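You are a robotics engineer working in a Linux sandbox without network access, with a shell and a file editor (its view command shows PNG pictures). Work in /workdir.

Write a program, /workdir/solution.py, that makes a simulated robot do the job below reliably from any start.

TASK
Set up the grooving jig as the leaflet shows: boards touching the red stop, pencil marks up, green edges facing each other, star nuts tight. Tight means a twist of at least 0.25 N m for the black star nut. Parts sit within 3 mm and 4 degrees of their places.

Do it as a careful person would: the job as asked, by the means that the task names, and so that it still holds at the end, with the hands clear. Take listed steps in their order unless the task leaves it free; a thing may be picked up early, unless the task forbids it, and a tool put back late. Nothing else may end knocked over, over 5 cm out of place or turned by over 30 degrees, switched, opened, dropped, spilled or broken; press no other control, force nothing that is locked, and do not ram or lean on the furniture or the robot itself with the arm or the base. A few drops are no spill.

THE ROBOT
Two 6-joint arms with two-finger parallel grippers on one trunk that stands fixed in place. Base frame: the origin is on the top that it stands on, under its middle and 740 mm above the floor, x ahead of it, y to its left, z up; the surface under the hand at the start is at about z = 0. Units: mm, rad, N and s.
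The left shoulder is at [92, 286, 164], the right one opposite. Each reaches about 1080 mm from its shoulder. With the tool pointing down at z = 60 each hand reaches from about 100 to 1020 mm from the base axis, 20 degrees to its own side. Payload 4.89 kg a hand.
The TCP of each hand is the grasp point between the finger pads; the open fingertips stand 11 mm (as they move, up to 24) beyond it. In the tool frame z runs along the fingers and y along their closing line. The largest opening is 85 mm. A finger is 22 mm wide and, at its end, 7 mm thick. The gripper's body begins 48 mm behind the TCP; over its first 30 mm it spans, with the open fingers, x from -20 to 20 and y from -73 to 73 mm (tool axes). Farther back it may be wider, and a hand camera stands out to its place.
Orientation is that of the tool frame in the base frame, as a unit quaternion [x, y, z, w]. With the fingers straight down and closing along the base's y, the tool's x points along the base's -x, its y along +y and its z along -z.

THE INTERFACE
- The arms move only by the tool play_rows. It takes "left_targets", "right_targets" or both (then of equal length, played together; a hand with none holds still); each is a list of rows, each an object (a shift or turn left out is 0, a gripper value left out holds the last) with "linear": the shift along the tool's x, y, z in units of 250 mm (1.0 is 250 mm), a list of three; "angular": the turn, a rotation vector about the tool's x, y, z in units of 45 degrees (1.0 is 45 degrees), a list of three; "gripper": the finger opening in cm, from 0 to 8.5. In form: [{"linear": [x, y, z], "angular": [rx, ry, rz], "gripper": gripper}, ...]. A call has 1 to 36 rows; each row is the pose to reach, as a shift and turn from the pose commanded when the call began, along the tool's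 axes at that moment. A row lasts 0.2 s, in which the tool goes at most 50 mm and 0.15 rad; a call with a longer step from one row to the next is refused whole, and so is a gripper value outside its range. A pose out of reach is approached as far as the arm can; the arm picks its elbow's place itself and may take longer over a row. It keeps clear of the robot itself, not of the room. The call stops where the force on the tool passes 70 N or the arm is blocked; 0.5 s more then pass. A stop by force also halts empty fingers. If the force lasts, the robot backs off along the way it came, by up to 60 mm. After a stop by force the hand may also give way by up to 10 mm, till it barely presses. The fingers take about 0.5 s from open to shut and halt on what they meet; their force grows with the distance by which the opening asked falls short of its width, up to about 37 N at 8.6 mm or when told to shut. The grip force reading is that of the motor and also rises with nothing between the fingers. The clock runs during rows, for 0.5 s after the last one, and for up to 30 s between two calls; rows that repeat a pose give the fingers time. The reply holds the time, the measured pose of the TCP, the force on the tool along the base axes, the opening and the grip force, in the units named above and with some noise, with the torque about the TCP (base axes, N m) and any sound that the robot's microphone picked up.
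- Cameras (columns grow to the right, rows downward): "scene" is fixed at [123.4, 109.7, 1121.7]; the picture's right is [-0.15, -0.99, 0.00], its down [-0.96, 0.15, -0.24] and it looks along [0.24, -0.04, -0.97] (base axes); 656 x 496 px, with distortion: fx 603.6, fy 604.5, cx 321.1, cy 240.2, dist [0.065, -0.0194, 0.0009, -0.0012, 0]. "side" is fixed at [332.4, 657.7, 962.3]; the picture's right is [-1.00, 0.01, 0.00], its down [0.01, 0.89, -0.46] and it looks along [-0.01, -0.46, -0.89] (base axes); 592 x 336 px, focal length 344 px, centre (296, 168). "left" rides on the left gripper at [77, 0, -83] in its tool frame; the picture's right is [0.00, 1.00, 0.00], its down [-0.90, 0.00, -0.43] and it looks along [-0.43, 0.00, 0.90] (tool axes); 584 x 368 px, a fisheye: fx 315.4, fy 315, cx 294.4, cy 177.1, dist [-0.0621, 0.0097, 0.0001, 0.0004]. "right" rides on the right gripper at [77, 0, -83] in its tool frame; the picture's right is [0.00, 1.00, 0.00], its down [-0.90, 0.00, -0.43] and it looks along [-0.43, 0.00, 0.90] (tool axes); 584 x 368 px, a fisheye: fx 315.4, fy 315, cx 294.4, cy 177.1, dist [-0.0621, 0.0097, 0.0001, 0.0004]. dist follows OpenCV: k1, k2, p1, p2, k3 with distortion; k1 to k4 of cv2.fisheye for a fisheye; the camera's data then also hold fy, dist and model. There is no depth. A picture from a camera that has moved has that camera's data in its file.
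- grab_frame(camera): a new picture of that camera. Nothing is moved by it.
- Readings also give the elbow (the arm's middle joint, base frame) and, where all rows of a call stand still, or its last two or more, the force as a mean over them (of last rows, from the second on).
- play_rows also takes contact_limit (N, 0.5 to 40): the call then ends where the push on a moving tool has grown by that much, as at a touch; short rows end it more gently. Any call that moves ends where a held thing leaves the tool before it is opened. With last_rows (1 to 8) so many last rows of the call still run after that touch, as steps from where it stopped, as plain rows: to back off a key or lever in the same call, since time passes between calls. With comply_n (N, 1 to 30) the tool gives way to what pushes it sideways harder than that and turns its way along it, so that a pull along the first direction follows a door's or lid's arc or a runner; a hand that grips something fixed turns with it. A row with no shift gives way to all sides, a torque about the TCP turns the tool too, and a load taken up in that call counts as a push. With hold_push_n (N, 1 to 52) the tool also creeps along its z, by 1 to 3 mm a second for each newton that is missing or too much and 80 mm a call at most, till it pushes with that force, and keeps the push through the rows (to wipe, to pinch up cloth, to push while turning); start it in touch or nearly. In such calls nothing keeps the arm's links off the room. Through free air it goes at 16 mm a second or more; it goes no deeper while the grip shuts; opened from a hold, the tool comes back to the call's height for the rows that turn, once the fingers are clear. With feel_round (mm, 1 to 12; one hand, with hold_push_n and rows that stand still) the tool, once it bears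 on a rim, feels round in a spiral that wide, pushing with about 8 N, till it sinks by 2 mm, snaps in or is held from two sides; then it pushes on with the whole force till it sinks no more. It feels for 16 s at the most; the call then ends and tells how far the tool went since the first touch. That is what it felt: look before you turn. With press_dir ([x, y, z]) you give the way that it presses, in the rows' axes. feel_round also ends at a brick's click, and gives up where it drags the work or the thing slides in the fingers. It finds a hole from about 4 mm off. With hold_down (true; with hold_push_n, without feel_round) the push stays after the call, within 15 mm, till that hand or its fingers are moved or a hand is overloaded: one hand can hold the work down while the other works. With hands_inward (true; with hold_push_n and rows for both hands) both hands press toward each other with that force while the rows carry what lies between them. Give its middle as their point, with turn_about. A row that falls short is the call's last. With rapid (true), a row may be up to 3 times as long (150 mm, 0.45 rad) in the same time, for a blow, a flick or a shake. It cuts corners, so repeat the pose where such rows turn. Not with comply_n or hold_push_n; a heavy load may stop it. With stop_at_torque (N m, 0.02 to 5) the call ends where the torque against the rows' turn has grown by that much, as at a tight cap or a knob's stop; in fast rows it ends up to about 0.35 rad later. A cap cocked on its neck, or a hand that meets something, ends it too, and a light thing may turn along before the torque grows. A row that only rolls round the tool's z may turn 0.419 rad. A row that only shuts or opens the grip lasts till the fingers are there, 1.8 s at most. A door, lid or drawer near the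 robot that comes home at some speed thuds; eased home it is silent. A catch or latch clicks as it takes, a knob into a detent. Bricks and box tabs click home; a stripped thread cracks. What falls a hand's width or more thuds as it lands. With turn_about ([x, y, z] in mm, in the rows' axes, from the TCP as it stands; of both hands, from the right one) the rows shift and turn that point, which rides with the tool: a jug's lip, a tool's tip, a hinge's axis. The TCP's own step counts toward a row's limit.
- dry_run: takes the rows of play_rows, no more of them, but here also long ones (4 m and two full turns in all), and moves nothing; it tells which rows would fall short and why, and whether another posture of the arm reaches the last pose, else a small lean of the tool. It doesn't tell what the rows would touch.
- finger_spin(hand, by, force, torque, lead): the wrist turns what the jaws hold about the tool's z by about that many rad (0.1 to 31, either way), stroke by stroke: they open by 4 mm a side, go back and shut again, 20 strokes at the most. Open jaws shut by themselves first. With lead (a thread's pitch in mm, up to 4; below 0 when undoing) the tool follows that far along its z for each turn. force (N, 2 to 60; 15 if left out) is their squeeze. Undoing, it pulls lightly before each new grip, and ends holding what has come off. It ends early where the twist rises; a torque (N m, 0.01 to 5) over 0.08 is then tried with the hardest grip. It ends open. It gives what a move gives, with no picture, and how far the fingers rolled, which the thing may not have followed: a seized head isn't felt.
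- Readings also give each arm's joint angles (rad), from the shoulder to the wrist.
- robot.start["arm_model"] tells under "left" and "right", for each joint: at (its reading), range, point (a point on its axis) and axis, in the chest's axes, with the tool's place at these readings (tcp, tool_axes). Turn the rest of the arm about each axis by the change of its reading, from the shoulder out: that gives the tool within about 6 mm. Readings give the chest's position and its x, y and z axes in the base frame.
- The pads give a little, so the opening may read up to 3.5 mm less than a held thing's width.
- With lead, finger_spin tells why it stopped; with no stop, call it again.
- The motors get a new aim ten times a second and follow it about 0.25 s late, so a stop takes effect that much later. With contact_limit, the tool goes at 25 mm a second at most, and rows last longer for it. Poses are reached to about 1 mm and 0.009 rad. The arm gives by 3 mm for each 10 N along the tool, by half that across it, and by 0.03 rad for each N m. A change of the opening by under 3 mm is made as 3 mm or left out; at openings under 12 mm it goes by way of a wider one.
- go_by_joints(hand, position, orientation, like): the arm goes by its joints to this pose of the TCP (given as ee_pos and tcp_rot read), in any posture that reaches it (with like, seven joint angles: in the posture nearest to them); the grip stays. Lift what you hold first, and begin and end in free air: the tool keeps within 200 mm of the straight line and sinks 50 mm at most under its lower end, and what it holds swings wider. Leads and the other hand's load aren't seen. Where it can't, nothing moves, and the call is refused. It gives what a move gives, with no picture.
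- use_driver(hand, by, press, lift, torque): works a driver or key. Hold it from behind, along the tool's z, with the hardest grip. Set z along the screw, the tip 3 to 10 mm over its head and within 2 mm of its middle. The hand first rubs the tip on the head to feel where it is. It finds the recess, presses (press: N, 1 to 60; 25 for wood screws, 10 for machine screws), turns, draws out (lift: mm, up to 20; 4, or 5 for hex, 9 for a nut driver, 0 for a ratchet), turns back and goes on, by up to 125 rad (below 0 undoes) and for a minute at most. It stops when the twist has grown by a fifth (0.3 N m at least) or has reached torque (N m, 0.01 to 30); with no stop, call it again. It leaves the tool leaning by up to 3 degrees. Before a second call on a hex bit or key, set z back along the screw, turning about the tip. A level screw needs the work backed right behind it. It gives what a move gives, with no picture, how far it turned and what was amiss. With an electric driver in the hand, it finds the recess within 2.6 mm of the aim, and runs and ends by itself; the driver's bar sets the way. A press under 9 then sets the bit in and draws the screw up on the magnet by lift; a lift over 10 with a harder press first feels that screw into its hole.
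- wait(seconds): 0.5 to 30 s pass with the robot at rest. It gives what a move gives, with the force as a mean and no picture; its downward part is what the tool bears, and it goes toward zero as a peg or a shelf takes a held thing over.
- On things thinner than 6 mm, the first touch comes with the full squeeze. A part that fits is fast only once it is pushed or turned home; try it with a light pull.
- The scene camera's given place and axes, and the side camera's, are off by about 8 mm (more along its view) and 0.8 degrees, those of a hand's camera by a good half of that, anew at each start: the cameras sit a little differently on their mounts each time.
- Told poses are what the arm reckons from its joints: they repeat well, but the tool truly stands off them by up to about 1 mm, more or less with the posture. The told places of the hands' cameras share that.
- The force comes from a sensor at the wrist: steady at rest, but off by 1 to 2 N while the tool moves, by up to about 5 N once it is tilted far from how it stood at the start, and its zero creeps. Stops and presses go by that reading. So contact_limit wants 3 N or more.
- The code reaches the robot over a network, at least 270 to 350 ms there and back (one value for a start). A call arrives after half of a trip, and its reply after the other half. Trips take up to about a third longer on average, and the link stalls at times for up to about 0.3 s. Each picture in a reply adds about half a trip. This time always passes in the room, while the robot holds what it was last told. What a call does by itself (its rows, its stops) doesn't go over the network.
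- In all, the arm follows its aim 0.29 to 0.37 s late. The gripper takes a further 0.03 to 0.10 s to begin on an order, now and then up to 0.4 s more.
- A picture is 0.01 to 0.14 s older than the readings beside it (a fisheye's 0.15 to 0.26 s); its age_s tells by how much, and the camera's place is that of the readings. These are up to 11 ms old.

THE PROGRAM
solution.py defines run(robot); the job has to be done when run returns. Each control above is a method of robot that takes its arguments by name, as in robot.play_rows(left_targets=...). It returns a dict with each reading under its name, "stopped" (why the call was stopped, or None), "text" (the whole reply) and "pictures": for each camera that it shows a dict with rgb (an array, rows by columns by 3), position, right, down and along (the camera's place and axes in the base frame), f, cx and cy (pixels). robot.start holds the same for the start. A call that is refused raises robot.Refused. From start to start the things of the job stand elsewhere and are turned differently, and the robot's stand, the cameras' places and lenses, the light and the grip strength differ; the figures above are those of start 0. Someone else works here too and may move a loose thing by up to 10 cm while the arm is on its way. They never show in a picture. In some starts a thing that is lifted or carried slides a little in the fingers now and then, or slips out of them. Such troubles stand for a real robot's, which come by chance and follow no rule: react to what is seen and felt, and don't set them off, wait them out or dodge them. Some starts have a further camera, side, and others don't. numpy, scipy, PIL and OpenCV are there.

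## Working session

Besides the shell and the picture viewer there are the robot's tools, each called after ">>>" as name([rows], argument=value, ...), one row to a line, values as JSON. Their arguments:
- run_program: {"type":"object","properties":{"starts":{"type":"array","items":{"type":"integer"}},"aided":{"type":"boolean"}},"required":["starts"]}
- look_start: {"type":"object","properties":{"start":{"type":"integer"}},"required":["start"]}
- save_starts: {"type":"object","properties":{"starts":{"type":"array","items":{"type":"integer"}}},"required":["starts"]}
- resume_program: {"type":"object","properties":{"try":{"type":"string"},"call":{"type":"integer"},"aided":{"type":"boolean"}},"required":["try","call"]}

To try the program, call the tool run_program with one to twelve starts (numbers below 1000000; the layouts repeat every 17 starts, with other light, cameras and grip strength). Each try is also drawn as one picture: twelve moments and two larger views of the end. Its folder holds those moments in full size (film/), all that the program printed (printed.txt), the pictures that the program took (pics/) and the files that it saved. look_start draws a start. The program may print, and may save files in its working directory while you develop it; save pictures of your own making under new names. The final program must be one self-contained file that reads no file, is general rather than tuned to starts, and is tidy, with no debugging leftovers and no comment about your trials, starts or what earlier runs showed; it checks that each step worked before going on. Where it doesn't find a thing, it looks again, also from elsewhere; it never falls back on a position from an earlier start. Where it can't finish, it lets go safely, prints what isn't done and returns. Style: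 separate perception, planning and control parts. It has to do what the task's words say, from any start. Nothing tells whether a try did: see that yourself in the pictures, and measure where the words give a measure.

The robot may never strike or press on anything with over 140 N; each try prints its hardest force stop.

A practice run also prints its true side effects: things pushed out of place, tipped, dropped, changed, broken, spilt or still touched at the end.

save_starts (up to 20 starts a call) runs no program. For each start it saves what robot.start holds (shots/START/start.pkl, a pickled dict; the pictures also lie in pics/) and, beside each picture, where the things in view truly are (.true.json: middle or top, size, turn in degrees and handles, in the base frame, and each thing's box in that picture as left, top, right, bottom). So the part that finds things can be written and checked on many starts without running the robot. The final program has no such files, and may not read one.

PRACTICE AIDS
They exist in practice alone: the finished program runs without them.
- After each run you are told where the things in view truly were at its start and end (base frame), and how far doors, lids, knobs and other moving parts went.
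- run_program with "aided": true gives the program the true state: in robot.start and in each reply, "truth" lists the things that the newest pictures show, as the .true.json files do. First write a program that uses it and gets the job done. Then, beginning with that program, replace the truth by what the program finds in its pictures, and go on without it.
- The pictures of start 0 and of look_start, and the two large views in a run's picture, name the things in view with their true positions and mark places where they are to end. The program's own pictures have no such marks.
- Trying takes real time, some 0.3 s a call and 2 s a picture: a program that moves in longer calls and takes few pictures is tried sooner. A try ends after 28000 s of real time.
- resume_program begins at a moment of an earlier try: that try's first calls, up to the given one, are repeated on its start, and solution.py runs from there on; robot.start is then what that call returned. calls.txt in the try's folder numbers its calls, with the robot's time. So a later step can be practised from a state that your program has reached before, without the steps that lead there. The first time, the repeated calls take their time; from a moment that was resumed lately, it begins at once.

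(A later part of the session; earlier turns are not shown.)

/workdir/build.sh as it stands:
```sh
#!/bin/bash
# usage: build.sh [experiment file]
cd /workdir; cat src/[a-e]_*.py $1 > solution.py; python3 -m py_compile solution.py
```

```bash
cd /workdir && cat src/a_head.py src/d_control.py
```

```text
"""Sets up the grooving jig: two boards, two fence strips, two guide rails, four washers, four star nuts.

Units are mm, rad, N and s. A pose is a 4 x 4 matrix in the robot's base frame.
The file has five parts: geometry, perception, planning, control and the job itself.
"""
import contextlib
import itertools
from collections import Counter
from dataclasses import dataclass
from functools import cached_property

import cv2
import numpy as np
from scipy import ndimage
from scipy.spatial.transform import Rotation


# ======================================================================================
# Geometry
# ======================================================================================

UP = np.array([0.0, 0.0, 1.0])


def rigid(position=(0, 0, 0), turn=(0, 0, 0)):
    """The pose with this position and this rotation vector."""
    pose = np.eye(4)
    pose[:3, :3] = cv2.Rodrigues(np.asarray(turn, float))[0]
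    pose[:3, 3] = position
    return pose


def level(x=0.0, y=0.0, z=0.0, yaw=0.0):
    return rigid((x, y, z), (0, 0, yaw))


def inverse(pose):
    back = np.eye(4)
    back[:3, :3] = pose[:3, :3].T
    back[:3, 3] = -pose[:3, :3].T @ pose[:3, 3]
    return back


def carry(pose, points):
    return np.asarray(points, float) @ pose[:3, :3].T + pose[:3, 3]


def shifted(pose, shift):
    moved = pose.copy()
    moved[:3, 3] += shift
    return moved


def turn_of(pose):
    return Rotation.from_matrix(pose[:3, :3]).as_rotvec()


def yaw_of(pose):
    return np.arctan2(pose[1, 0], pose[0, 0])


def tilt_of(pose):
    return np.arccos(np.clip(pose[2, 2], -1, 1))


def wrap(angle, period=2 * np.pi):
    return (angle + period / 2) % period - period / 2


def length(vectors):
    return np.linalg.norm(vectors, axis=-1)


def unit(vectors):
    return vectors / np.maximum(length(vectors), 1e-9)[..., None]


def heading(angle):
    return np.stack([np.cos(angle), np.sin(angle), np.zeros_like(angle)], -1)


def turn_between(start, end):
    """The shortest rotation vector that takes one unit vector to another."""
    axis = np.cross(start, end)
    if length(axis) < 1e-6 and np.dot(start, end) < 0:
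        return np.pi * unit(np.cross(start, (0.6, 0.8, 0.1)))
    return unit(axis) * np.arctan2(length(axis), np.dot(start, end))


def leant(pose, axis):
    """The pose, turned no more than it takes to bring its z onto `axis`."""
    return rigid(pose[:3, 3], turn_between(pose[:3, 2], axis)) @ shifted(pose, -pose[:3, 3])


# ---------------------------------------------------------------------------- the hand

FINGERS_DOWN = np.diag([-1.0, 1.0, -1.0, 1.0])
CAMERA_LEAN = np.radians(25.45)
CAMERA_BLOCK = ((20, -28, -120), (100, 28, -68))
FULL_GAP = 85.0


def tool_pose(position, yaw=0.0, pitch=0.0):
    """Fingers down; the camera looks toward `yaw`, and `pitch` lifts the fingers that way."""
    return rigid(position, (0, 0, yaw)) @ rigid(turn=(0, -pitch, 0)) @ FINGERS_DOWN


def tip_reach(gap):
    """How far the fingertips stand beyond the TCP at this opening."""
    return float(np.interp(gap, (0, 10, 24, 36, 52, 70, 85), (23.8, 24.0, 23.7, 22.9, 20.5, 15.8, 11.3)))


def slant_of(tool):
    """How far the fingers point away from straight down."""
    return np.pi - tilt_of(tool)


def hand_blocks(gap):
    """The gripper as boxes (low corner, high corner) in the tool frame."""
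    tip, half = tip_reach(gap), gap / 2
    blocks = [((-20, -46 - 0.32 * gap, -78), (20, 46 + 0.32 * gap, -48)),
              ((-38, -45, -142), (38, 45, -78))]
    for low, high, width, inner, outer in ((-12, 0, 11, 0, 8), (-24, -12, 11, 0, 12.5),
                                           (-38, -24, 11, 0, 15), (-48 - tip, -38, 20, -2, 33)):
        blocks.append(((-width, half + inner, tip + low), (width, half + outer, tip + high)))
        blocks.append(((-width, -half - outer, tip + low), (width, -half - inner, tip + high)))
    return np.array(blocks, float)


# ---------------------------------------------------------------------------- the kit
# The jig's frame lies in the middle of its top, with x toward the red stop.

JIG_TOP = 18.0
JIG_HALF = (190.0, 105.0)
STOP_FACE, STOP_BACK, STOP_HALF, STOP_HEIGHT = 160.5, 180.5, 50.0, 14.0
STUD_X, STUD_Y, STUD_RADIUS, STUD_HEIGHT = 62.55, 71.3, 4.0, 37.0
CORNER_SIGNS = np.array([(1, 1, 0), (1, -1, 0), (-1, 1, 0), (-1, -1, 0)], float)
STUDS = CORNER_SIGNS * (STUD_X, STUD_Y, 0)
SCREWS = CORNER_SIGNS * (172.2, 88.1, 0)


@dataclass(eq=False)
class Kind:
    """A kind of part. Its frame lies in the middle of its top, with x along it."""
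    name: str
    length: float
    width: float
    thickness: float
    material: str = ""
    hole_offset: float = 0.0
    mark: tuple = ()      # a material, and the spots where it shows only if the part lies the right way round
    discs: tuple = ()     # what a round part is made of: (radius, top, bottom)
    ridges: tuple = ()

    @property
    def block(self):
        return np.array([(-self.length / 2, -self.width / 2, -self.thickness), (self.length / 2, self.width / 2, 0)])

    @property
    def middle(self):
        """The middle of what the fingers hold."""
        return (self.discs[0][2] if self.discs else -self.thickness) / 2 * UP

    def solids(self, pose):
        """The part as (frame, boxes in that frame) pairs."""
        if not self.discs:
            return [(pose, [self.block, *self.ridges])]
        blocks = [((-radius, -0.35 * radius, bottom), (radius, 0.35 * radius, top)) for radius, top, bottom in self.discs]
        return [(pose @ level(yaw=turn * np.pi / 4), blocks) for turn in range(4)]

    def underside(self, pose):
        """The height of the part's lowest point."""
        if not self.discs:
            return carry(pose, list(itertools.product(*self.block.T)))[:, 2].min()
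        return pose[2, 3] + min(height * pose[2, 2] - radius * length(pose[2, :2])
                                for radius, *heights in self.discs for height in heights)


BOARD = Kind("board", 320, 52, 16, "maple", mark=("maple", [(x, y, 0) for x in (-147, -149, -151) for y in (-1, 0, 1)]))
STRIP = Kind("fence strip", 240, 36, 16, "walnut", STUD_X)
RAIL = Kind("guide rail", 192, 40, 12, "beech", STUD_Y, ("green", [(x, -17, 0) for x in range(-90, 91, 10)]))
WASHER = Kind("washer", 24, 24, 2, discs=((12, 0, -2),))
NUT = Kind("star nut", 39.5, 39.5, 25, discs=((19.75, 0, -13), (9.5, -13, -25)))
HARDWARE_BOARD = Kind("hardware board", 400, 52, 9, "plywood",
                      ridges=tuple(((x - 3, -18, 0), (x + 3, 18, 8)) for x in (-66, -22, 22, 66)))
HOLE_RADIUS, GREEN_BAND, PENCIL_SPACING, THREAD_PITCH = 4.5, 6.0, 36.0, 1.25
LEAFLET_WIDTH, LEAFLET_LENGTH, LEAFLET_SLOPE = 420.0, 297.0, np.radians(63)


# ======================================================================================
# Control
# ======================================================================================

ROW_SHIFT, ROW_TURN, ROWS_PER_CALL = 45.0, 0.14, 36


class Setback(Exception):
    """Something did not go as planned."""


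class Hand:
    """One arm with its gripper and camera. Moves are given as poses of the tool."""

    def __init__(self, rig, side):
        self.rig, self.side = rig, side
        self.lens = Lens(rig.robot.start["pictures"][side])
        self.arm = ArmModel(rig.robot.start["arm_model"][side], rig.robot.start["chest position"])
        self.aim, self.grip = self.pose, None

    def read(self, name):
        return self.rig.reply[f"{self.side}_{name}"]

    @property
    def pose(self):
        return rigid(self.read("ee_pos"), Rotation.from_quat(self.read("tcp_rot")).as_rotvec())

    @property
    def gap(self):
        return self.read("finger_gap")

    @property
    def holds(self):
        return self.grip is not None and abs(self.gap - self.grip.part.kind.width) < 5

    def track_aim(self, goal):
        """Rows count from the pose last commanded, which the arm meets but for a little friction."""
        miss = inverse(goal) @ self.pose
        share = 0.25 if length(miss[:3, 3]) < 0.9 and length(turn_of(miss)) < 0.008 else 1.0
        self.aim = goal @ rigid(share * miss[:3, 3], share * turn_of(miss))

    def play(self, poses, gap=None, **options):
        """Runs through the poses, one a row; tells why it stopped, or None."""
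        for first in range(0, len(poses), ROWS_PER_CALL):
            batch = poses[first:first + ROWS_PER_CALL]
            steps = inverse(poses[first - 1] if first else self.aim) @ np.array(batch)
            opening = {} if gap is None else {"gripper": float(np.clip(gap, 0, FULL_GAP)) / 10}
            rows = [{"linear": (step[:3, 3] / 250).tolist(), "angular": (turn_of(step) / (np.pi / 4)).tolist(), **opening}
                    for step in steps]
            stopped = self.rig.call("play_rows", **{f"{self.side}_targets": rows}, **options)["stopped"]
            self.track_aim(batch[-1])
            if stopped:
                return stopped
        return None

    def move(self, *goals, gap=None, step=ROW_SHIFT):
        stopped = self.play(self.arm.rows_through([self.aim, *goals], step, ROW_TURN) + [goals[-1]], gap)
        miss = inverse(goals[-1]) @ self.pose
        if stopped or length(miss[:3, 3]) > 6 or length(turn_of(miss)) > 0.06:
            raise Setback(stopped or "the arm did not get there")

    def feel(self, goal, force=4.0, step=4.0):
        """Moves gently toward the goal; tells whether something stopped the tool."""
        return bool(self.play(self.arm.rows_through([self.aim, goal], step, ROW_TURN), contact_limit=force))

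    def rise(self, height, gap=None):
        self.move(shifted(self.aim, height * UP), gap=gap, step=25)

    def set_gap(self, gap):
        self.play([self.aim] * 2, gap)

    def feel_for_hole(self, force):
        self.play([self.aim] * 3, hold_push_n=force, feel_round=3)
        self.aim = self.pose

    def wipe(self, shift, force):
        """Moves the tool along a surface while it presses on it."""
        self.play(self.arm.rows_through([self.aim, shifted(self.aim, shift)], 4, ROW_TURN), hold_push_n=force)
        self.aim = self.pose

    def spin(self, angle, torque):
        """Turns a nut with the fingers; tells how far they rolled and whether the twist reached the torque."""
        reply = self.rig.call("finger_spin", hand=self.side, by=angle, force=15, torque=torque,
                              lead=THREAD_PITCH * np.sign(angle))
        self.aim = self.pose
        return abs(reply["fingers rolled"]), "torque asked for" in (reply["stopped"] or "")

    def look(self):
        data = self.rig.call("grab_frame", camera=self.side)["pictures"][self.side]
        return Picture(data, self.lens, self.pose, self.gap, self.rig.arm_balls())


class Rig:
    """The robot, its newest readings and its two hands."""

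    def __init__(self, robot):
        self.robot, self.reply = robot, robot.start
        self.hands = {side: Hand(self, side) for side in PARKED}

    def call(self, name, **arguments):
        try:
            reply = getattr(self.robot, name)(**arguments)
        except self.robot.Refused as refusal:
            raise Setback(f"the robot refused: {refusal}") from refusal
        self.reply = {**self.reply, **reply}
        return reply

    def arm_balls(self, sides=PARKED):
        return np.concatenate([self.hands[side].arm.balls(self.hands[side].pose[None])[0] for side in sides])
```

```bash
cd /workdir && cat dbg.py inj.py expf.py rs.py lg.py sh.py tr.py dd.py
```

```text
# ---- debugging harness (not part of the solution)
import pickle as _pk, time as _tm, traceback as _tb
np.set_printoptions(precision=2,suppress=True,linewidth=220)
_LOG=[]; _PICS=[]; _G={}
_LOGF=[]
def note(*a):
    if not _LOGF: _LOGF.append(open('log.txt','w',buffering=1))
    _LOGF[0].write(' '.join(str(x) for x in a)+'\n')
def keep(*a):
    with open('dump.pkl','ab') as f: _pk.dump(a,f)
def _fmt(v):
    if isinstance(v,np.ndarray) and v.shape==(4,4): return '<%s y%.2f t%.2f>'%(' '.join('%.2f'%x for x in v[:3,3]),np.degrees(yaw_of(v)),np.degrees(min(tilt_of(v),np.pi-tilt_of(v)) if _G.get('fold') else tilt_of(v)))
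    if isinstance(v,Slot): return 'slot:'+v.kind.name+str(v.pose[:2,3].round())
    if isinstance(v,(tuple,list)): return '('+', '.join(_fmt(x) for x in v[:10])+')'
    if isinstance(v,(float,np.floating)): return '%.2f'%v
    if isinstance(v,Kind): return v.name
    if isinstance(v,Part): return v.kind.name+_fmt(v.pose)
    if isinstance(v,Grip): return 'Grip(%s %s hold%s o%.0f)'%(v.side,_fmt(v.part),_fmt(v.hold),v.opening)
    if isinstance(v,Hand): return v.side
    if isinstance(v,Picture): return 'pic%s'%getattr(v,'n','')
    if isinstance(v,(str,int,bool,np.bool_,type(None))): return str(v)[:160]
    if isinstance(v,np.ndarray) and v.size<8: return str(v)
    return type(v).__name__
_call=Rig.call
def _c(self,name,**k):
    _G['n']=_G.get('n',0)+1
    try: r=_call(self,name,**k)
    except Exception as e: note('  #%d'%_G['n'],name,'REFUSED',e); raise
    if 'truth' in r and r['truth']:
        keep('truth',_G['n'],[{q:t[q] for q in t if q in('name','centre','yaw','tilt')} for t in r['truth']])
    if name!='grab_frame':
        side=k.get('hand') or ('left' if 'left_targets' in k else 'right'); h=self.hands[side]; rows=k.get(side+'_targets',[])
        o={a:b for a,b in k.items() if not a.endswith('targets') and a!='hand'}
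        note('  #%d t%.1f'%(_G['n'],self.reply['time_s']),name if name!='play_rows' else '',side[0],'%dr'%len(rows),o or '',_fmt(h.pose),'F',np.array(h.read('force')),'T',np.array(h.read('ft_torque')),'gap',h.gap,h.read('grip_force'),('STOP '+r['stopped'][:150]) if r.get('stopped') else '')
        extra=[l for l in r.get('text','').split('\n') if l.strip() and not l.startswith(('left_','right_','time_s','chest','stopped'))]
        extra=[l for l in extra if 'joints allow' not in l]
        if extra: note('      TEXT',' | '.join(extra)[:500])
    return r
Rig.call=_c
_look=Hand.look
def _l(self):
    p=_look(self); p.n=len(_PICS); p.side=self.side; _PICS.append(0); keep('pic',dict(raw=cv2.imencode('.png',p.raw.astype(np.uint8))[1],told=p.told,tool=p.tool,gap=p.gap,balls=p.arm_balls,side=p.side),dict(focal=p.lens.focal,centre=p.lens.centre,terms=p.lens.terms,correction=p.lens.correction,tint=p.lens.table_tint)); note('  #%d look %s pic%d'%(_G['n'],self.side,p.n),_fmt(p.tool)); return p
Hand.look=_l
def trace(owner,*names):
    for name in names:
        get=(lambda n:owner.get(n)) if isinstance(owner,dict) else (lambda n:getattr(owner,n,None))
        if get(name) is None: continue
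        def mk(f,name):
            def w(*a,**k):
                args=', '.join(_fmt(x) for x in a[(0 if isinstance(owner,dict) else 1):])
                if not isinstance(owner,dict): note('>',name,args)
                t=_tm.process_time()
                try: r=f(*a,**k)
                except Setback as e: note('! Setback in',name,e); raise
                if isinstance(owner,dict): note('  =',name,args,'->',_fmt(r),'%.1fs'%(_tm.process_time()-t))
                elif r is not None: note('<',name,_fmt(r))
                return r
            return w
        w=mk(get(name),name)
        if isinstance(owner,dict): owner[name]=w
        else: setattr(owner,name,w)
trace(globals(),'find_jig','find_leaflet','calibrate','find_flat','find_round','fit_held_flat','fit_lying','refit_round','measure_lying','measure_again','measure_placed')
_fj=fit_jig
def fit_jig(p,g,parts):
    r=_fj(p,g,parts); note('  = fit_jig',_fmt(inverse(g)@r)); return r
trace(Worker,'take','line_up','set_down','push','press','release','slip_over_studs','lay','drag')
trace(Scout,'search','examine')
trace(Planner,'regrip','drag')
trace(Job,'see_to','see_on_stud','square_boards','unscrew','fingers_round','recover')
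_ins=Scout.inspect
def _i(self,*a):
    r=_ins(self,*a); note('INSPECT',' '.join(p.kind.name[-5:]+_fmt(inverse(self.scene.jig)@p.pose) for p in self.scene.placed if not p.kind.discs),'unseen',len(r[1])); return r
Scout.inspect=_i
_ts=Scout.take_stock
def _t(self,p):
    _ts(self,p); keep('extra',dict(jig=self.scene.jig,leaflet=self.scene.leaflet)); note('STOCK',' '.join(p.kind.name[-5:]+'(%.0f %.0f %.0f y%.0f t%.0f)'%(*p.pose[:3,3],np.degrees(yaw_of(p.pose)),np.degrees(tilt_of(p.pose))) for p in self.scene.parts if not p.placed))
Scout.take_stock=_t
_go=Scout.go
def _g(self,hand,goal,gap=None):
    try: _go(self,hand,goal,gap)
    except Setback as e:
        if 'free way' in str(e): note('NOWAY',hand.side,_fmt(hand.aim),_fmt(goal)); keep('noway',_G['n'],hand.side,hand.aim,goal,hand.gap,gap,hand.grip and (hand.grip.part.kind.name,hand.grip.hold),self.scene.things(hand.grip and hand.grip.part),self.rig.arm_balls([OTHER_SIDE[hand.side]]))
        raise
Scout.go=_g
def print(*a): note('PRINT',*a)

_call2=Rig.call; _rng=[]; _dropped={}
def _inj(self,name,**k):
    if not _rng: _rng.append(np.random.default_rng(int(abs(self.robot.start['pictures']['left']['rgb'].astype(int).sum()))))
    side='left' if 'left_targets' in k else 'right'; h=self.hands[side]; rows=k.get(side+'_targets',[])
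    if name=='play_rows' and h.grip and h.holds and len(k)==1 and len(rows)>=6:
        kind=h.grip.part.kind
        if _dropped.get(kind.name,0)<INJ_MAX.get(kind.name,0) and _rng[0].random()<INJ_P:
            _dropped[kind.name]=_dropped.get(kind.name,0)+1
            n=int(_rng[0].integers(1,len(rows)-1)); rows=[dict(r) for r in rows[:n+3]]
            for r in rows[n:]: r['gripper']=(kind.width+8)/10
            _call2(self,name,**{side+'_targets':rows})
            r=_call2(self,name,**{side+'_targets':[{'gripper':(kind.width-10)/10}]*2})
            return {**r,'stopped':'INJECTED drop'}
    return _call2(self,name,**k)
Rig.call=_inj
INJ_P=0.3; INJ_MAX={'board':1,'fence strip':1,'guide rail':1,'washer':3,'star nut':2}
def run(robot):
    import builtins,resource
    try: Job(robot).do()
    except Exception: note(_tb.format_exc()); builtins.print(_tb.format_exc()[-500:])
    note('PRINT cpu %d s, %d MB'%(_tm.process_time(),resource.getrusage(0).ru_maxrss//1024))
import sys,glob,re
for d in sorted(glob.glob('/workdir/runs/%s_start*'%sys.argv[1])):
    try: L=open(d+'/log.txt').read().split('\n')
    except Exception: print(d,'no log'); continue
    t=[l for l in L if re.match(r'  #\d+ t',l)]
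    print('==',d.split('/')[-1],int(d.split('start')[-1])%17,t[-1].split()[:2] if t else '')
    n=''
    for l in L:
        m=re.match(r'  (#\d+)',l)
        if m: n=m.group(1)
        if l.startswith('PRINT') or 'Traceback' in l or 'REFUSED' in l or 'sound' in l: print('  ',n,l[:170])
import sys,glob,re
L=open(glob.glob('/workdir/runs/%s/log.txt'%sys.argv[1])[0]).read().split('\n'); a,b=int(sys.argv[2]),int(sys.argv[3]); n=0; W=int(sys.argv[4]) if len(sys.argv)>4 else 190
for l in L:
    m=re.match(r'  #(\d+)',l)
    if m: n=int(m.group(1))
    if a<=n<=b:
        l=re.sub(r'(\d\.\d)\d',r'\1',l) if not l.startswith('  =') else re.sub(r'(\d\d\.\d)\d',r'\1',l)
        l=re.sub(r' T \[[^\]]*\]','',l).replace("'contact_limit'",'cl').replace('the force on the tool changed by as much as was asked','contact').replace('stopped in ','')
        if len(sys.argv)>5 and not re.search(sys.argv[5],l): continue
        print(re.sub(' +',' ',l)[:W])
import sys
from dd import *
pics,T,ex=load(sys.argv[1]); ims=[]
for n in sys.argv[2:]:
    im=bgr(pics[int(n)]); cv2.putText(im,n,(5,20),0,.7,(0,255,255),2); ims.append(im)
while len(ims)%2: ims.append(ims[0]*0)
cv2.imwrite('v/a.png',np.vstack([np.hstack(ims[k:k+2]) for k in range(0,len(ims),2)]))
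import sys,pickle,glob
T=__import__('dd').read(sys.argv[1])[2]; a,b=int(sys.argv[2]),int(sys.argv[3]); last={}
for n,t in T:
    if a<=n<=b:
        o=['%s y%d t%d'%([int(v) for v in x['centre']],x['yaw'],x.get('tilt',0)) for x in t if sys.argv[4] in x['name']]
        new=[x for x in o if x not in last]
        for x in new: last[x]=1
        if new: print(n,*new)
import pickle,numpy as np,cv2,solution as S,glob
from mont import mont
np.set_printoptions(precision=2,suppress=True,linewidth=200)
L_=S.CAMERA_LEAN; CM=np.array([[0,-np.cos(L_),-np.sin(L_),76.8],[1,0,0,0],[0,-np.sin(L_),np.cos(L_),-83.6],[0,0,0,1]])
def records(d):
    d=d if '/' in d else glob.glob('/workdir/runs/'+d)[0]
    with open(d+'/dump.pkl','rb') as f:
        while 1:
            try: yield pickle.load(f)
            except Exception: return
def read(d):
    P,L,T,extra=[],{},[],None
    for r in records(d):
        if not isinstance(r[0],str): return r
        if r[0]=='pic': P.append(r[1]); L[r[1]['side']]=r[2]
        if r[0]=='truth': T.append(r[1:])
        if r[0]=='extra': extra=r[1]
    return P,L,T,extra
class Lazy:
    def __init__(s,f,n): s.f,s.n,s.c=f,n,{}
    def __len__(s): return s.n
    def __getitem__(s,k):
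        if isinstance(k,slice): return [s[i] for i in range(s.n)[k]]
        k=range(s.n)[k]
        if k not in s.c: s.c[k]=s.f(k)
        return s.c[k]
def raw(p): return p['raw'] if p['raw'].ndim==3 else cv2.imdecode(p['raw'],1)
def load(d):
    d=d if '/' in d else glob.glob('/workdir/runs/'+d)[0]
    P,L,T,extra=read(d); lens={}
    for k,l in L.items():
        q=S.Lens(dict(f=l['focal'][0],fy=l['focal'][1],cx=l['centre'][0],cy=l['centre'][1],dist=l['terms'],rgb=raw(P[0])))
        q.correction=l['correction']; q.table_tint=l['tint']; q.calibrated=True; lens[k]=q
    def mk(n):
        p=P[n]; t=p['told']; q=S.Picture(dict(right=t[:3,0],down=t[:3,1],along=t[:3,2],position=t[:3,3],rgb=raw(p)),lens[p['side']],p['tool'],p['gap'],p['balls']); q.n=n; q.side=p['side']; return q
    return Lazy(mk,len(P)),T,extra
def bgr(p): return np.ascontiguousarray(p.raw[:,:,::-1].astype(np.uint8))
def crop(p,pt,r=60,s=3,pts=None,g=1.0):
    c=p.project(np.array(pt,float)); M=np.array([[s,0,(r-c[0])*s],[0,s,(r-c[1])*s]])
    im=cv2.warpAffine((255*(bgr(p)/255.)**g).astype(np.uint8),M,(2*r*s,2*r*s),flags=cv2.INTER_CUBIC)
    if pts is not None:
        for u in p.project(pts): cv2.circle(im,tuple(np.round(M@np.r_[u,1]).astype(int).tolist()),1,(0,0,255),-1)
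    return im
```

```bash
cd /workdir && ./build.sh "dbg.py inj.py expf.py" && python3 -m pyflakes solution.py 2>/dev/null | head; cat src/b_percep.py
```

```text
# ======================================================================================
# Perception
# ======================================================================================

class Lens:
    """A hand's fisheye camera; `correction` is the shift, turn and zoom by which it is off its told place."""

    def __init__(self, data):
        self.focal = np.array([data["f"], data["fy"]], float)
        self.centre = np.array([data["cx"], data["cy"]], float)
        self.terms = np.array(data["dist"], float)
        self.correction = np.zeros(7)
        self.calibrated = False
        self.table_tint = np.ones(3, np.float32)
        rows, columns = np.indices(data["rgb"].shape[:2])
        self.all_rays = self.rays(np.stack([columns, rows], -1)).astype(np.float32)

    def bend(self, angle):
        square = angle * angle
        k1, k2, k3, k4 = self.terms
        return angle * (1 + square * (k1 + square * (k2 + square * (k3 + square * k4)))) * (1 + self.correction[6])

    def pixels(self, points):
        radius = np.hypot(points[..., 0], points[..., 1]) + 1e-9
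        scale = self.bend(np.minimum(np.arctan2(radius, points[..., 2]), 1.6)) / radius
        return self.centre + self.focal * points[..., :2] * scale[..., None]

    def rays(self, pixels):
        plane = (np.asarray(pixels, float) - self.centre) / self.focal
        radius = length(plane) + 1e-9
        angles = np.linspace(0, 1.5, 600)
        angle = np.interp(radius, self.bend(angles), angles)
        return np.concatenate([plane * (np.sin(angle) / radius)[..., None], np.cos(angle)[..., None]], -1)


class Picture:
    """A hand camera's picture, its colours taken relative to the grey table."""

    def __init__(self, data, lens, tool, gap, arm_balls):
        self.lens, self.tool, self.gap, self.arm_balls = lens, tool, gap, arm_balls
        self.told = np.eye(4)
        self.told[:3] = np.array([data["right"], data["down"], data["along"], data["position"]], float).T
        self.told[:3, :3] = Rotation.from_matrix(self.told[:3, :3]).as_matrix()
        self.raw = np.asarray(data["rgb"], np.float32)
        self.masks = {}

    @property
    def pose(self):
        return self.told @ rigid(self.lens.correction[:3], self.lens.correction[3:6])

    @property
    def eye(self):
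        return self.pose[:3, 3]

    @cached_property
    def rgb(self):
        return cv2.GaussianBlur(self.raw, (0, 0), 0.6) / self.lens.table_tint

    def project(self, points):
        return self.lens.pixels(carry(inverse(self.pose), points))

    def rays(self, pixels):
        return self.lens.rays(pixels) @ self.pose[:3, :3].T

    def on_level(self, pixels, height):
        rays = self.rays(pixels)
        return self.eye + rays * ((height - self.eye[2]) / np.minimum(rays[..., 2], -1e-3))[..., None]

    def covered_by(self, frame, blocks, margin):
        """1 at the pixels that these boxes, given in `frame`, cover."""
        camera = inverse(frame) @ self.pose
        pace = 1 / (self.lens.all_rays[::2, ::2] @ camera[:3, :3].T.astype(np.float32) + np.float32(1e-7))
        covered = np.zeros(pace.shape[:2], bool)
        for low, high in (np.asarray(blocks) - camera[:3, 3]).astype(np.float32):
            enter = [np.minimum(low[k] * pace[..., k], high[k] * pace[..., k]) for k in range(3)]
            leave = [np.maximum(low[k] * pace[..., k], high[k] * pace[..., k]) for k in range(3)]
            covered |= np.maximum(np.maximum.reduce(enter), 0) < np.minimum.reduce(leave)
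        return cv2.dilate(cv2.resize(covered.astype(np.uint8), self.raw.shape[1::-1]), disc(margin))

    @property
    def clear(self):
        """1 where neither the robot nor the lens's rim hides the view."""
        margin = 3 if self.lens.calibrated else 18
        if margin not in self.masks:
            rays = self.lens.all_rays[::4, ::4] @ self.pose[:3, :3].T
            offsets, radii = self.arm_balls[:, :3] - self.eye, self.arm_balls[:, 3]
            arms = (rays @ unit(offsets).T > np.sqrt(np.maximum(1 - (radii / length(offsets)) ** 2, 0.3))).any(2)
            hidden = cv2.dilate(cv2.resize(arms.astype(np.uint8), self.raw.shape[1::-1]), disc(4))
            hidden |= self.covered_by(self.tool, hand_blocks(self.gap), margin) | (self.lens.all_rays[..., 2] < 0.5)
            self.masks[margin] = np.pad(1 - hidden[2:-2, 2:-2], 2).astype(np.float32)
        return self.masks[margin]

    def sees(self, points):
        return sample(self.clear, self.project(points)) > 0.99


def disc(radius):
    return cv2.getStructuringElement(cv2.MORPH_ELLIPSE, (2 * radius + 1, 2 * radius + 1))


def sample(image, pixels, outside=0.0):
    """The image's values at these pixels, of any shape."""
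    flat = np.asarray(pixels, np.float32).reshape(-1, 2)
    count = len(flat)
    grid = np.pad(flat, ((0, -count % 1024 if count else 1024), (0, 0))).reshape(-1, 1024, 2)
    values = cv2.remap(image, grid, None, cv2.INTER_LINEAR, borderValue=(outside,) * 4)
    return values.reshape((-1,) + image.shape[2:])[:count].reshape(np.shape(pixels)[:-1] + image.shape[2:])


# ---------------------------------------------------------------------------- colours

# 100 x the logarithms of red / green and of green / blue, with the table at zero.
HUES = {"grey": (0, 0), "plywood": (15, 30), "maple": (10, 18), "walnut": (30, 20), "beech": (26, 42),
        "green": (-52, 46), "red": (93, 30), "brass": (30, 105)}
HUE_SPREADS = {"grey": 7, "plywood": 7, "maple": 6, "walnut": 9, "beech": 8, "green": 25, "red": 25, "brass": 28}


def hue_of(rgb):
    logs = 100 * np.log(np.maximum(rgb, 0) + 2)
    return logs[..., :2] - logs[..., 1:]


def likeness(rgb, material):
    """From 0 to 1: how well these colours go with the material."""
    return np.exp(-0.5 * ((hue_of(rgb) - HUES[material]) ** 2).sum(-1) / HUE_SPREADS[material] ** 2)


def learn_table_tint(pictures):
    """Finds the colour of the table, the commonest near-grey one, for the lens of these pictures."""
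    grid = np.mgrid[100:560:6, -600:600:6, 0:1].reshape(3, -1).T
    hues = np.concatenate([hue_of(sample(cv2.blur(picture.raw, (5, 5)), picture.project(grid[picture.sees(grid)])))
                           for picture in pictures])
    counts, reds, blues = np.histogram2d(*hues.T, bins=40, range=((-20, 20), (-20, 20)))
    red, blue = np.unravel_index(ndimage.gaussian_filter(counts, 1.5).argmax(), counts.shape)
    red, blue = np.median(hues[length(hues - (reds[red], blues[blue])) < 5], 0)
    pictures[0].lens.table_tint = np.exp(np.array([red, 0, -blue]) / 100).astype(np.float32)


# ---------------------------------------------------------------------------- edges

@dataclass
class Edges:
    """Points on a thing's edges, in its own frame, with the material on their inner side."""
    points: np.ndarray
    along: np.ndarray
    outward: np.ndarray
    material: str
    solid_below: bool = False    # the edge of a top face, with a side face under it

    def only(self, chosen):
        solid_below = np.resize(self.solid_below, chosen.shape)[chosen]
        return Edges(self.points[chosen], self.along[chosen], self.outward[chosen], self.material, solid_below)


def outline_edges(corners, height, material, spacing=5.0):
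    """The edges of a level face whose corners run anticlockwise."""
    corners = np.c_[np.asarray(corners, float), np.full(len(corners), height)]
    points, along = [], []
    for start, end in zip(corners, np.roll(corners, -1, 0)):
        span = length(end - start)
        places = np.linspace(2, span - 2, max(int(span / spacing), 2))
        points.append(start + places[:, None] * (end - start) / span)
        along.append(np.tile((end - start) / span, (len(places), 1)))
    along = np.concatenate(along)
    return Edges(np.concatenate(points), along, np.cross(along, UP), material, True)


def circle_edges(centres, radius, material, hole=False, count=16):
    radial = np.tile(heading(np.arange(count) * 2 * np.pi / count), (len(centres), 1))
    points = np.repeat(np.asarray(centres, float), count, 0) + radius * radial
    return Edges(points, np.cross(UP, radial), -radial if hole else radial, material)


def rectangle(low_x, high_x, half_width):
    return [(low_x, -half_width), (high_x, -half_width), (high_x, half_width), (low_x, half_width)]


@dataclass
class Sighting:
    """Edge points that were found in a picture."""
    picture: Picture
    points: np.ndarray
    pixels: np.ndarray
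    normals: np.ndarray
    weights: np.ndarray
    sought: int

    def misses(self, pose):
        return ((self.picture.project(carry(pose, self.points)) - self.pixels) * self.normals).sum(1)


def seek_edges(picture, pose, edges, reach, hidden=None):
    """Looks across each edge, `reach` pixels either way, for the step that the material ends at."""
    points, rotation = carry(pose, edges.points), pose[:3, :3]
    pixels = picture.project(points)
    along = unit(picture.project(points + 0.5 * edges.along @ rotation.T) - pixels)
    normals = along[:, ::-1] * (1, -1)
    outward = edges.outward @ rotation.T
    normals *= np.sign(((picture.project(points + 0.5 * outward) - pixels) * normals).sum(1))[:, None]
    clear = picture.clear if hidden is None else picture.clear * (1 - hidden)
    seen = (sample(clear, pixels) > 0.99) & (sample(clear, pixels + 2 * normals) > 0.99)
    points, pixels, along, normals, outward = (a[seen] for a in (points, pixels, along, normals, outward))

    steps = np.arange(-round(2 * reach) - 5, round(2 * reach) + 6) / 2
    line = pixels[:, None] + steps[:, None] * normals[:, None]
    profile = sum(sample(picture.rgb, line + side * along[:, None]) for side in (-1, 0, 1)) / 3
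    slope, inner, outer = profile[:, 6:-4] - profile[:, 4:-6], profile[:, :-10], profile[:, 10:]
    steps, line = steps[5:-5], line[:, 5:-5]
    strength = edge_strength(slope, inner, outer, edges.material)
    shows_side = ((unit(picture.eye - points) * outward).sum(1) > 0.1) & np.resize(edges.solid_below, seen.shape)[seen]
    strength[shows_side] = np.maximum(-slope[shows_side].mean(2), 0)
    peak = np.zeros_like(strength, bool)
    peak[:, 1:-1] = (strength[:, 1:-1] >= strength[:, :-2]) & (strength[:, 1:-1] > strength[:, 2:])
    contrast = strength / (np.maximum(inner, outer).mean(2) + 20)
    score = peak * np.minimum(contrast / 0.12, 1 + contrast) * likeness(inner, edges.material) * sample(clear, line)
    best = (score * np.exp(-0.5 * (steps / reach) ** 2)).argmax(1).clip(1, len(steps) - 2)
    rows = np.arange(len(best))
    before, top, after = (strength[rows, best + k] for k in (-1, 0, 1))
    offsets = steps[best] + 0.25 * np.clip((after - before) / (2 * top - before - after + 1e-6), -1, 1)
    found = score[rows, best] > 0.12
    return Sighting(picture, edges.points[seen][found], (pixels + offsets[:, None] * normals)[found], normals[found],
                    np.minimum(score[rows, best], 1)[found], int(seen.sum()))


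def edge_strength(slope, inner, outer, material):
    if material == "grey":
        return np.maximum(slope[..., 0] - slope[..., 2], 0)
    return length(slope + 1.5 * (slope - slope.mean(-1, keepdims=True))) / np.sqrt(3)


def solve_robustly(sightings, place, start, spreads, scale):
    """Gauss-Newton on the edges' misses; `place` turns the unknowns into a pose, `spreads` hold them near `start`."""
    weights = np.concatenate([sighting.weights for sighting in sightings])

    def misses(values):
        pose = place(values)
        return np.concatenate([sighting.misses(pose) for sighting in sightings])

    values, centre = (np.array(v, float) for v in start)
    nudges = np.diag(spreads) * 1e-3
    here = misses(values)
    slopes = np.stack([(misses(values + nudge) - here) * 1e3 for nudge in nudges], 1)
    step = np.zeros(len(values))
    for width in (3, 2, 1.4, 1, 1, 1):
        trust = weights / (1 + ((here + slopes @ step) / (width * scale)) ** 2) ** 2 / max(scale, 0.7) ** 2
        step = np.linalg.solve((slopes.T * trust) @ slopes + np.eye(len(values)),
                               (centre - values) / spreads - (slopes.T * trust) @ here)
    values += step * spreads
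    return values, misses(values)


# ---------------------------------------------------------------------------- the jig

def stud_edges(eye, foot):
    """The outlines of the studs as seen from `eye`, above the height `foot` to which they are covered."""
    radius, top = STUD_RADIUS - 0.2, STUD_HEIGHT - 1.3
    points, along, outward = [], [], []
    for stud in STUDS:
        away = unit((stud - eye) * (1, 1, 0))
        side = np.cross(UP, away)
        if length((stud - eye)[:2]) / (eye[2] - top) * (top - foot) > 4:
            for sign, height in itertools.product((-1, 1), np.arange(foot + 2, top - 1, 4)):
                points.append(stud + sign * radius * side + height * UP)
                along.append(UP)
                outward.append(sign * side)
        for angle in np.linspace(-1.3, 1.3, 7):
            radial = np.cos(angle) * away + np.sin(angle) * side
            for direction, height in ((radial, top), (-radial, 0.0))[:1 if foot else 2]:
                points.append(stud + radius * direction + height * UP)
                along.append(np.cross(UP, direction))
                outward.append(direction)
    return Edges(np.array(points), np.array(along), np.array(outward), "grey")


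JIG_EDGES = [outline_edges(rectangle(-JIG_HALF[0], *JIG_HALF), 0, "plywood"),
             outline_edges(rectangle(STOP_FACE, STOP_BACK, STOP_HALF - 0.2), STOP_HEIGHT, "red"),
             circle_edges(SCREWS, 3.6, "grey")]


def calibrate(pictures, jig):
    """Fits the lens's correction and the jig's pose to pictures of the bare jig, the first of them from high up.

    Returns the jig's pose and the share of its edges that lie where they then should."""
    lens = pictures[0].lens

    def place(values):
        lens.correction = values[4:]
        return level(*values[:4])

    centre = np.r_[jig[:2, 3], JIG_TOP, yaw_of(jig), np.zeros(7)]
    spreads = np.array([15, 15, 0.15, 0.05, 5, 5, 9, 0.008, 0.008, 0.008, 0.003])
    values, count = centre, len(pictures)
    for used, reach in ((1, 25), (1, 10), (2, 25), (count, 16), (count, 8), (count, 4), (count, 2.5), (count, 2.5)):
        jig, lens.calibrated = place(values), reach < 5
        sightings = []
        for picture in pictures[:used]:
            model = JIG_EDGES + [stud_edges(carry(inverse(jig), picture.eye), 0)] if reach <= 8 else JIG_EDGES[:2]
            sightings += [seek_edges(picture, jig, edges, reach) for edges in model]
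        values, misses = solve_robustly(sightings, place, (values, centre), spreads, max(reach / 4, 0.5))
    return place(values), (abs(misses) < 1).sum() / max(sum(sighting.sought for sighting in sightings), 1)


# ---------------------------------------------------------------------------- searching the table

class Mosaic:
    """Pictures laid on one level of the table, for finding shapes by their material."""

    def __init__(self, pictures, height, centre=(330, 0), half=(430, 800), cell=3.0):
        self.pictures, self.cell = pictures, cell
        xs, ys = (np.arange(middle - span, middle + span, cell) for middle, span in zip(centre, half))
        self.points = np.stack(np.meshgrid(xs, ys, [height], indexing="ij"), -1)[:, :, 0]

    def blend(self, measure):
        """The mean of `measure` over the pictures, the steepest views counting most."""
        total, weights = np.zeros((2, *self.points.shape[:2]), np.float32)
        for picture in self.pictures:
            steepness = unit(picture.eye - self.points)[..., 2]
            for patch in ndimage.find_objects((steepness > 0.5).astype(np.uint8)):
                pixels = picture.project(self.points[patch])
                weight = sample(picture.clear, pixels) * (steepness[patch] > 0.5) * steepness[patch] ** 6
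                total[patch] += measure(sample(picture.rgb, pixels), weight > 0) * weight
                weights[patch] += weight
        return total / (weights + 1e-6)

    def evidence(self, material):
        """+1 where the material shows, -1 where another does, 0 where nothing is seen."""
        measure = {"paper": paper_likeness}.get(material, lambda rgb, seen: np.minimum(2 * likeness(rgb, material), 1))
        return self.blend(lambda rgb, seen: 2 * measure(rgb, seen) - 1).astype(np.float32)

    def match(self, patches, yaws):
        """The best score and yaw at each cell, for a shape made of (material, test on x and y, weight) patches."""
        reach = np.arange(-80, 81) * self.cell
        offsets = np.stack(np.meshgrid(reach, reach, [0], indexing="ij"), -1)[:, :, 0]
        evidence = {material: self.evidence(material) for material in {patch[0] for patch in patches}}
        best, best_yaw = np.full(self.points.shape[:2], -np.inf), np.zeros(self.points.shape[:2])
        for yaw in yaws:
            local = carry(level(yaw=-yaw), offsets)
            kernels = dict.fromkeys(evidence, 0)
            for material, test, weight in patches:
                inside = test(local[..., 0], local[..., 1])
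                kernels[material] = kernels[material] + weight * inside / inside.sum()
            score = sum(cv2.filter2D(evidence[material], -1, kernel.astype(np.float32), borderType=cv2.BORDER_CONSTANT)
                        for material, kernel in kernels.items())
            best_yaw[score > best] = yaw
            best = np.maximum(best, score)
        return best, best_yaw

    def peaks(self, scores, least, apart, count):
        """The cells with the highest scores, best first."""
        scores, cells = scores.copy(), []
        while len(cells) < count and scores.max() > least:
            cells.append(np.unravel_index(scores.argmax(), scores.shape))
            scores[apart(cells[-1])] = -np.inf
        return cells

    def find(self, patches, half, period, least, count, step=np.radians(4), around=0.0):
        """The poses at which a shape of about this half length and width lies."""
        scores, yaws = self.match(patches, around + np.arange(-period / 2, period / 2, step))

        def pose(cell):
            return level(*self.points[cell], yaws[cell])

        def apart(cell):
            return (abs(carry(inverse(pose(cell)), self.points)[..., :2]) < np.multiply(half, 1.7)).all(-1)

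        return [pose(cell) for cell in self.peaks(scores, least, apart, count)]


def box_test(half_length, half_width, middle=(0, 0)):
    return lambda x, y: (abs(x - middle[0]) <= half_length) & (abs(y - middle[1]) <= half_width)


def slab_patches(material, half_length, half_width):
    """A rectangle of the material with none of it along its sides or beyond its ends."""
    return [(material, box_test(half_length, half_width), 0.6),
            (material, lambda x, y: (abs(x) <= half_length) & (abs(abs(y) - half_width - 8) <= 4), -0.25),
            (material, lambda x, y: (abs(y) <= half_width) & (abs(abs(x) - half_length - 8) <= 6), -0.15)]


def table_brightness(rgb, seen):
    """How bright the grey table is in these colours, or would be, judged by the wood."""
    brightness = rgb.mean(-1)
    values = np.r_[brightness[seen & (likeness(rgb, "grey") > 0.5)],
                   brightness[seen & (likeness(rgb, "plywood") > 0.5)] / 1.31]
    return np.percentile(values, 60) if len(values) else 128.0


def paper_likeness(rgb, seen):
    pale = length(hue_of(rgb) - (2, 5)) < 9
    return pale * np.clip((rgb.mean(-1) / table_brightness(rgb, seen) - 1.05) / 0.15, 0, 1)


def find_jig(pictures):
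    stop = ("red", box_test((STOP_BACK - STOP_FACE) / 2, STOP_HALF, ((STOP_FACE + STOP_BACK) / 2, 0)), 0.4)
    found = Mosaic(pictures, JIG_TOP, cell=4).find(slab_patches("plywood", *JIG_HALF) + [stop], JIG_HALF, 2 * np.pi, 0.75, 1)
    return found[0] if found else None


def find_leaflet(pictures, jig):
    """The middle of the leaflet's lower edge; its x points away from the robot."""
    half = LEAFLET_WIDTH / 2
    patches = [("paper", box_test(8, half, (10, 0)), 0.4), ("paper", box_test(8, half, (-10, 0)), -0.4),
               ("paper", lambda x, y: (abs(x - 10) <= 8) & (abs(abs(y) - half - 14) <= 10), -0.2)]
    mosaic = Mosaic(pictures, 0.0, jig[:2, 3] + (260, 0), (150, 520))
    found = mosaic.find(patches, (50, half), np.radians(24), 0.3, 1, np.radians(1))
    return found[0] if found else None


# ---------------------------------------------------------------------------- flat parts

def flat_edges(kind, flush):
    """The edges that run along the part, and those that tell how far along it lies; no side shows of a `flush` part."""
    half, side = kind.length / 2, kind.width / 2
    corners = rectangle(-half, half, side)
    if kind is BOARD:
        corners = [(-half, -21), (-144.2, -19), (-144.2, -side), (144.2, -side), (144.2, -19), (half, -21)]
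        corners += [(x, -y) for x, y in corners[::-1]]
    if kind is RAIL:
        corners[:2] = [(x, y + GREEN_BAND) for x, y in corners[:2]]
    outline = outline_edges(corners, 0, kind.material, 4)
    outline.solid_below = outline.outward[:, 1] > -0.5 if kind is RAIL else not flush
    lengthwise = abs(outline.along[:, 0]) > 0.7
    model = [outline.only(lengthwise), outline.only(~lengthwise)]
    if kind.hole_offset:
        centres = [(-kind.hole_offset, 0, 0), (kind.hole_offset, 0, 0)]
        model.append(circle_edges(centres, HOLE_RADIUS, kind.material, hole=True, count=24))
    return model


def fit_flat(kind, pictures, guess, spreads, reaches, covers=(), flush=False):
    """Moves `guess` till the part's edges lie on those in the pictures, where the parts in `covers` don't hide them.

    `spreads` tell how far it may shift along and turn about its own axes.
    Returns the pose and the share of its edges that were found there."""
    def place(values):
        return guess @ rigid(values[:3], values[3:])

    model, values = flat_edges(kind, flush), np.zeros(6)
    hidden = [cover_of(picture, covers) for picture in pictures]
    for reach in reaches:
        groups = [[seek_edges(picture, place(values), edges, reach, cover) for picture, cover in zip(pictures, hidden)]
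                  for edges in model]
        values, _ = solve_robustly(sum(groups, []), place, (values, np.zeros(6)), np.array(spreads), max(reach / 4, 0.5))
    pose = place(values)
    counts = np.array([np.sum([((abs(one.misses(pose)) < 1.2).sum(), one.sought) for one in group], 0) for group in groups])
    weights = np.minimum(counts[:, 1], 8) * (2, 1, 1)[:len(counts)]
    shares = counts[:, 0] / np.maximum(counts[:, 1], 1)
    lengthwise = max(shares[1:]) if counts[1, 1] >= 8 else 1.0
    return pose, min(weights @ shares / max(weights.sum(), 16), 0.2 + 1.5 * lengthwise)


def mark_contrast(kind, pictures, pose):
    """Above zero if the part lies the way round that `pose` says, below if the other way; zero if that can't be seen."""
    material, spots = kind.mark
    sides = []
    for turn in (0, np.pi):
        points = carry(pose @ level(yaw=turn), spots)
        total = weights = 0.0
        for picture in pictures:
            pixels = picture.project(points)
            weight = sample(picture.clear, pixels) * unit(picture.eye - points)[:, 2] ** 4 / length(picture.eye - points) ** 2
            colours = sample(picture.rgb, pixels)
            shows = likeness(colours, material)
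            if material == kind.material:
                beside = np.maximum(*(sample(picture.rgb, picture.project(points + side * pose[:3, 1])).mean(-1) for side in (-10, 10)))
                shows = np.clip((colours.mean(-1) / (beside + 1) - 0.6) / 0.3, 0, 1)
            total, weights = total + (weight * shows).sum(), weights + weight.sum()
        sides.append(total / weights if weights > 0 else 0.5)
    return sides[0] - sides[1]


def pencil_marks_show(picture, board):
    """Whether darker bands cross the top of the board at their even spacing."""
    along = np.arange(-4 * PENCIL_SPACING, 4 * PENCIL_SPACING)
    pixels = picture.project(carry(board, np.stack(np.meshgrid(along, np.arange(-18, 19, 3), [0]), -1)[:, :, 0]))
    colours = sample(picture.rgb, pixels)
    wood = (likeness(colours, "maple") > 0.05).mean(0) > 0.9
    brightness = np.log(colours.mean((0, 2)) + 1)
    dips = (ndimage.median_filter(brightness, 21) - brightness).reshape(8, -1)
    folded = (dips * wood.reshape(8, -1)).sum(0) / np.maximum(wood.reshape(8, -1).sum(0), 1)
    return ndimage.uniform_filter1d(folded, 5, mode="wrap").max() > 0.02


def right_way_round(kind, pictures, pose):
    return pose @ level(yaw=np.pi) if kind.mark and mark_contrast(kind, pictures, pose) < 0 else pose


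def fit_lying(kind, pictures, guess):
    """Fits a flat part that lies on the table or, failing that, on top of something."""
    flat = level(*guess[:2, 3], kind.thickness, yaw_of(guess))
    fits = [fit_flat(kind, pictures, flat, (10, 10, 1e-3, 1e-5, 1e-5, 0.06), (10, 5, 2.5, 2.5))]
    if fits[0][1] < 0.7:
        starts = [guess] + [shifted(flat, rise * UP) @ rigid(turn=(0, slope / kind.length, 0)) for rise, slope in
                            ((18, 0), (34, 0), (50, 0), (14, 28), (14, -28), (28, 56), (28, -56), (42, 36), (42, -36))]
        for start in starts:
            pose, share = fit_flat(kind, pictures, start, (15, 15, 10, 0.15, 0.1, 0.08), (24, 12, 6, 3, 2.5))
            fits.append((pose, share - 0.05))
    return max(fits, key=lambda fit: fit[1])


def find_flat(kind, pictures, count, height, **region):
    """Up to `count` parts of this kind with their tops near `height`: (pose, how well it shows) pairs."""
    half = (kind.length / 2, kind.width / 2 - (GREEN_BAND / 2 if kind is RAIL else 0))
    found = []
    for pose in Mosaic(pictures, height, **region).find(slab_patches(kind.material, *half), half, np.pi, 0.35, count):
        views = [picture for picture in pictures if picture.sees(carry(pose, [(x, 0, 0) for x in (-60, 0, 60)])).any()]
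        if kind is RAIL:
            ways = [pose @ level(yaw=turn) @ level(y=-GREEN_BAND / 2) for turn in (0, np.pi)]
            fits = [fit for fit in (fit_lying(kind, views, way) for way in ways) if mark_contrast(kind, views, fit[0]) > 0.2]
        else:
            fits = [fit_lying(kind, views, pose)] if views else []
        found += [(right_way_round(kind, views, pose), share) for pose, share in sorted(fits, key=lambda fit: -fit[1])[:1]]
    return found


def fit_held_flat(kind, picture, guess):
    """Fits a flat part between the fingers, where it may have slid or swung."""
    def fit(start):
        return fit_flat(kind, [picture], start, (6, 1.5, 2.5, 0.01, 0.06, 0.012), (12, 6, 3, 2.5))

    best = fit(guess)
    if best[1] < 0.7:
        pads = picture.tool @ rigid((0, 0, tip_reach(kind.width) - 5))
        for swing, slide in itertools.product(np.radians(np.arange(-35, 36, 7)), (0, -14, 14, -30, 30)):
            pose, share = fit(pads @ rigid(turn=(0, swing, 0)) @ inverse(pads) @ guess @ level(x=slide))
            best = max(best, (pose, share - 0.05), key=lambda fit: fit[1])
    return best


def cover_of(picture, parts, margin=3):
    """True at the pixels that these parts hide."""
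    masks = [picture.covered_by(part.pose, [part.kind.block], margin) for part in parts]
    return np.any(masks, 0) if masks else np.zeros(picture.raw.shape[:2], bool)


def fit_jig(picture, guess, parts):
    """The jig's pose in one picture, with these parts in or over it."""
    stack = [part.pose[2, 3] - guess[2, 3] for part in parts if part.placed and part.kind.hole_offset]
    foot = max(stack, default=0)
    hidden = cover_of(picture, parts)
    over_studs = cover_of(picture, [part for part in parts if not part.placed or part.kind is NUT])
    pose, values = guess, np.zeros(6)
    for reach in (5, 2.5, 2.5):
        sightings = [seek_edges(picture, pose, edges, reach, hidden) for edges in JIG_EDGES]
        sightings.append(seek_edges(picture, pose, stud_edges(carry(inverse(pose), picture.eye), foot), reach, over_studs))
        values, _ = solve_robustly(sightings, lambda v: guess @ rigid(v[:3], v[3:]), (values, np.zeros(6)),
                                   np.array((1, 1, 0.5, 0.001, 0.001, 0.004)), max(reach / 4, 0.5))
        pose = guess @ rigid(values[:3], values[3:])
    return pose
```

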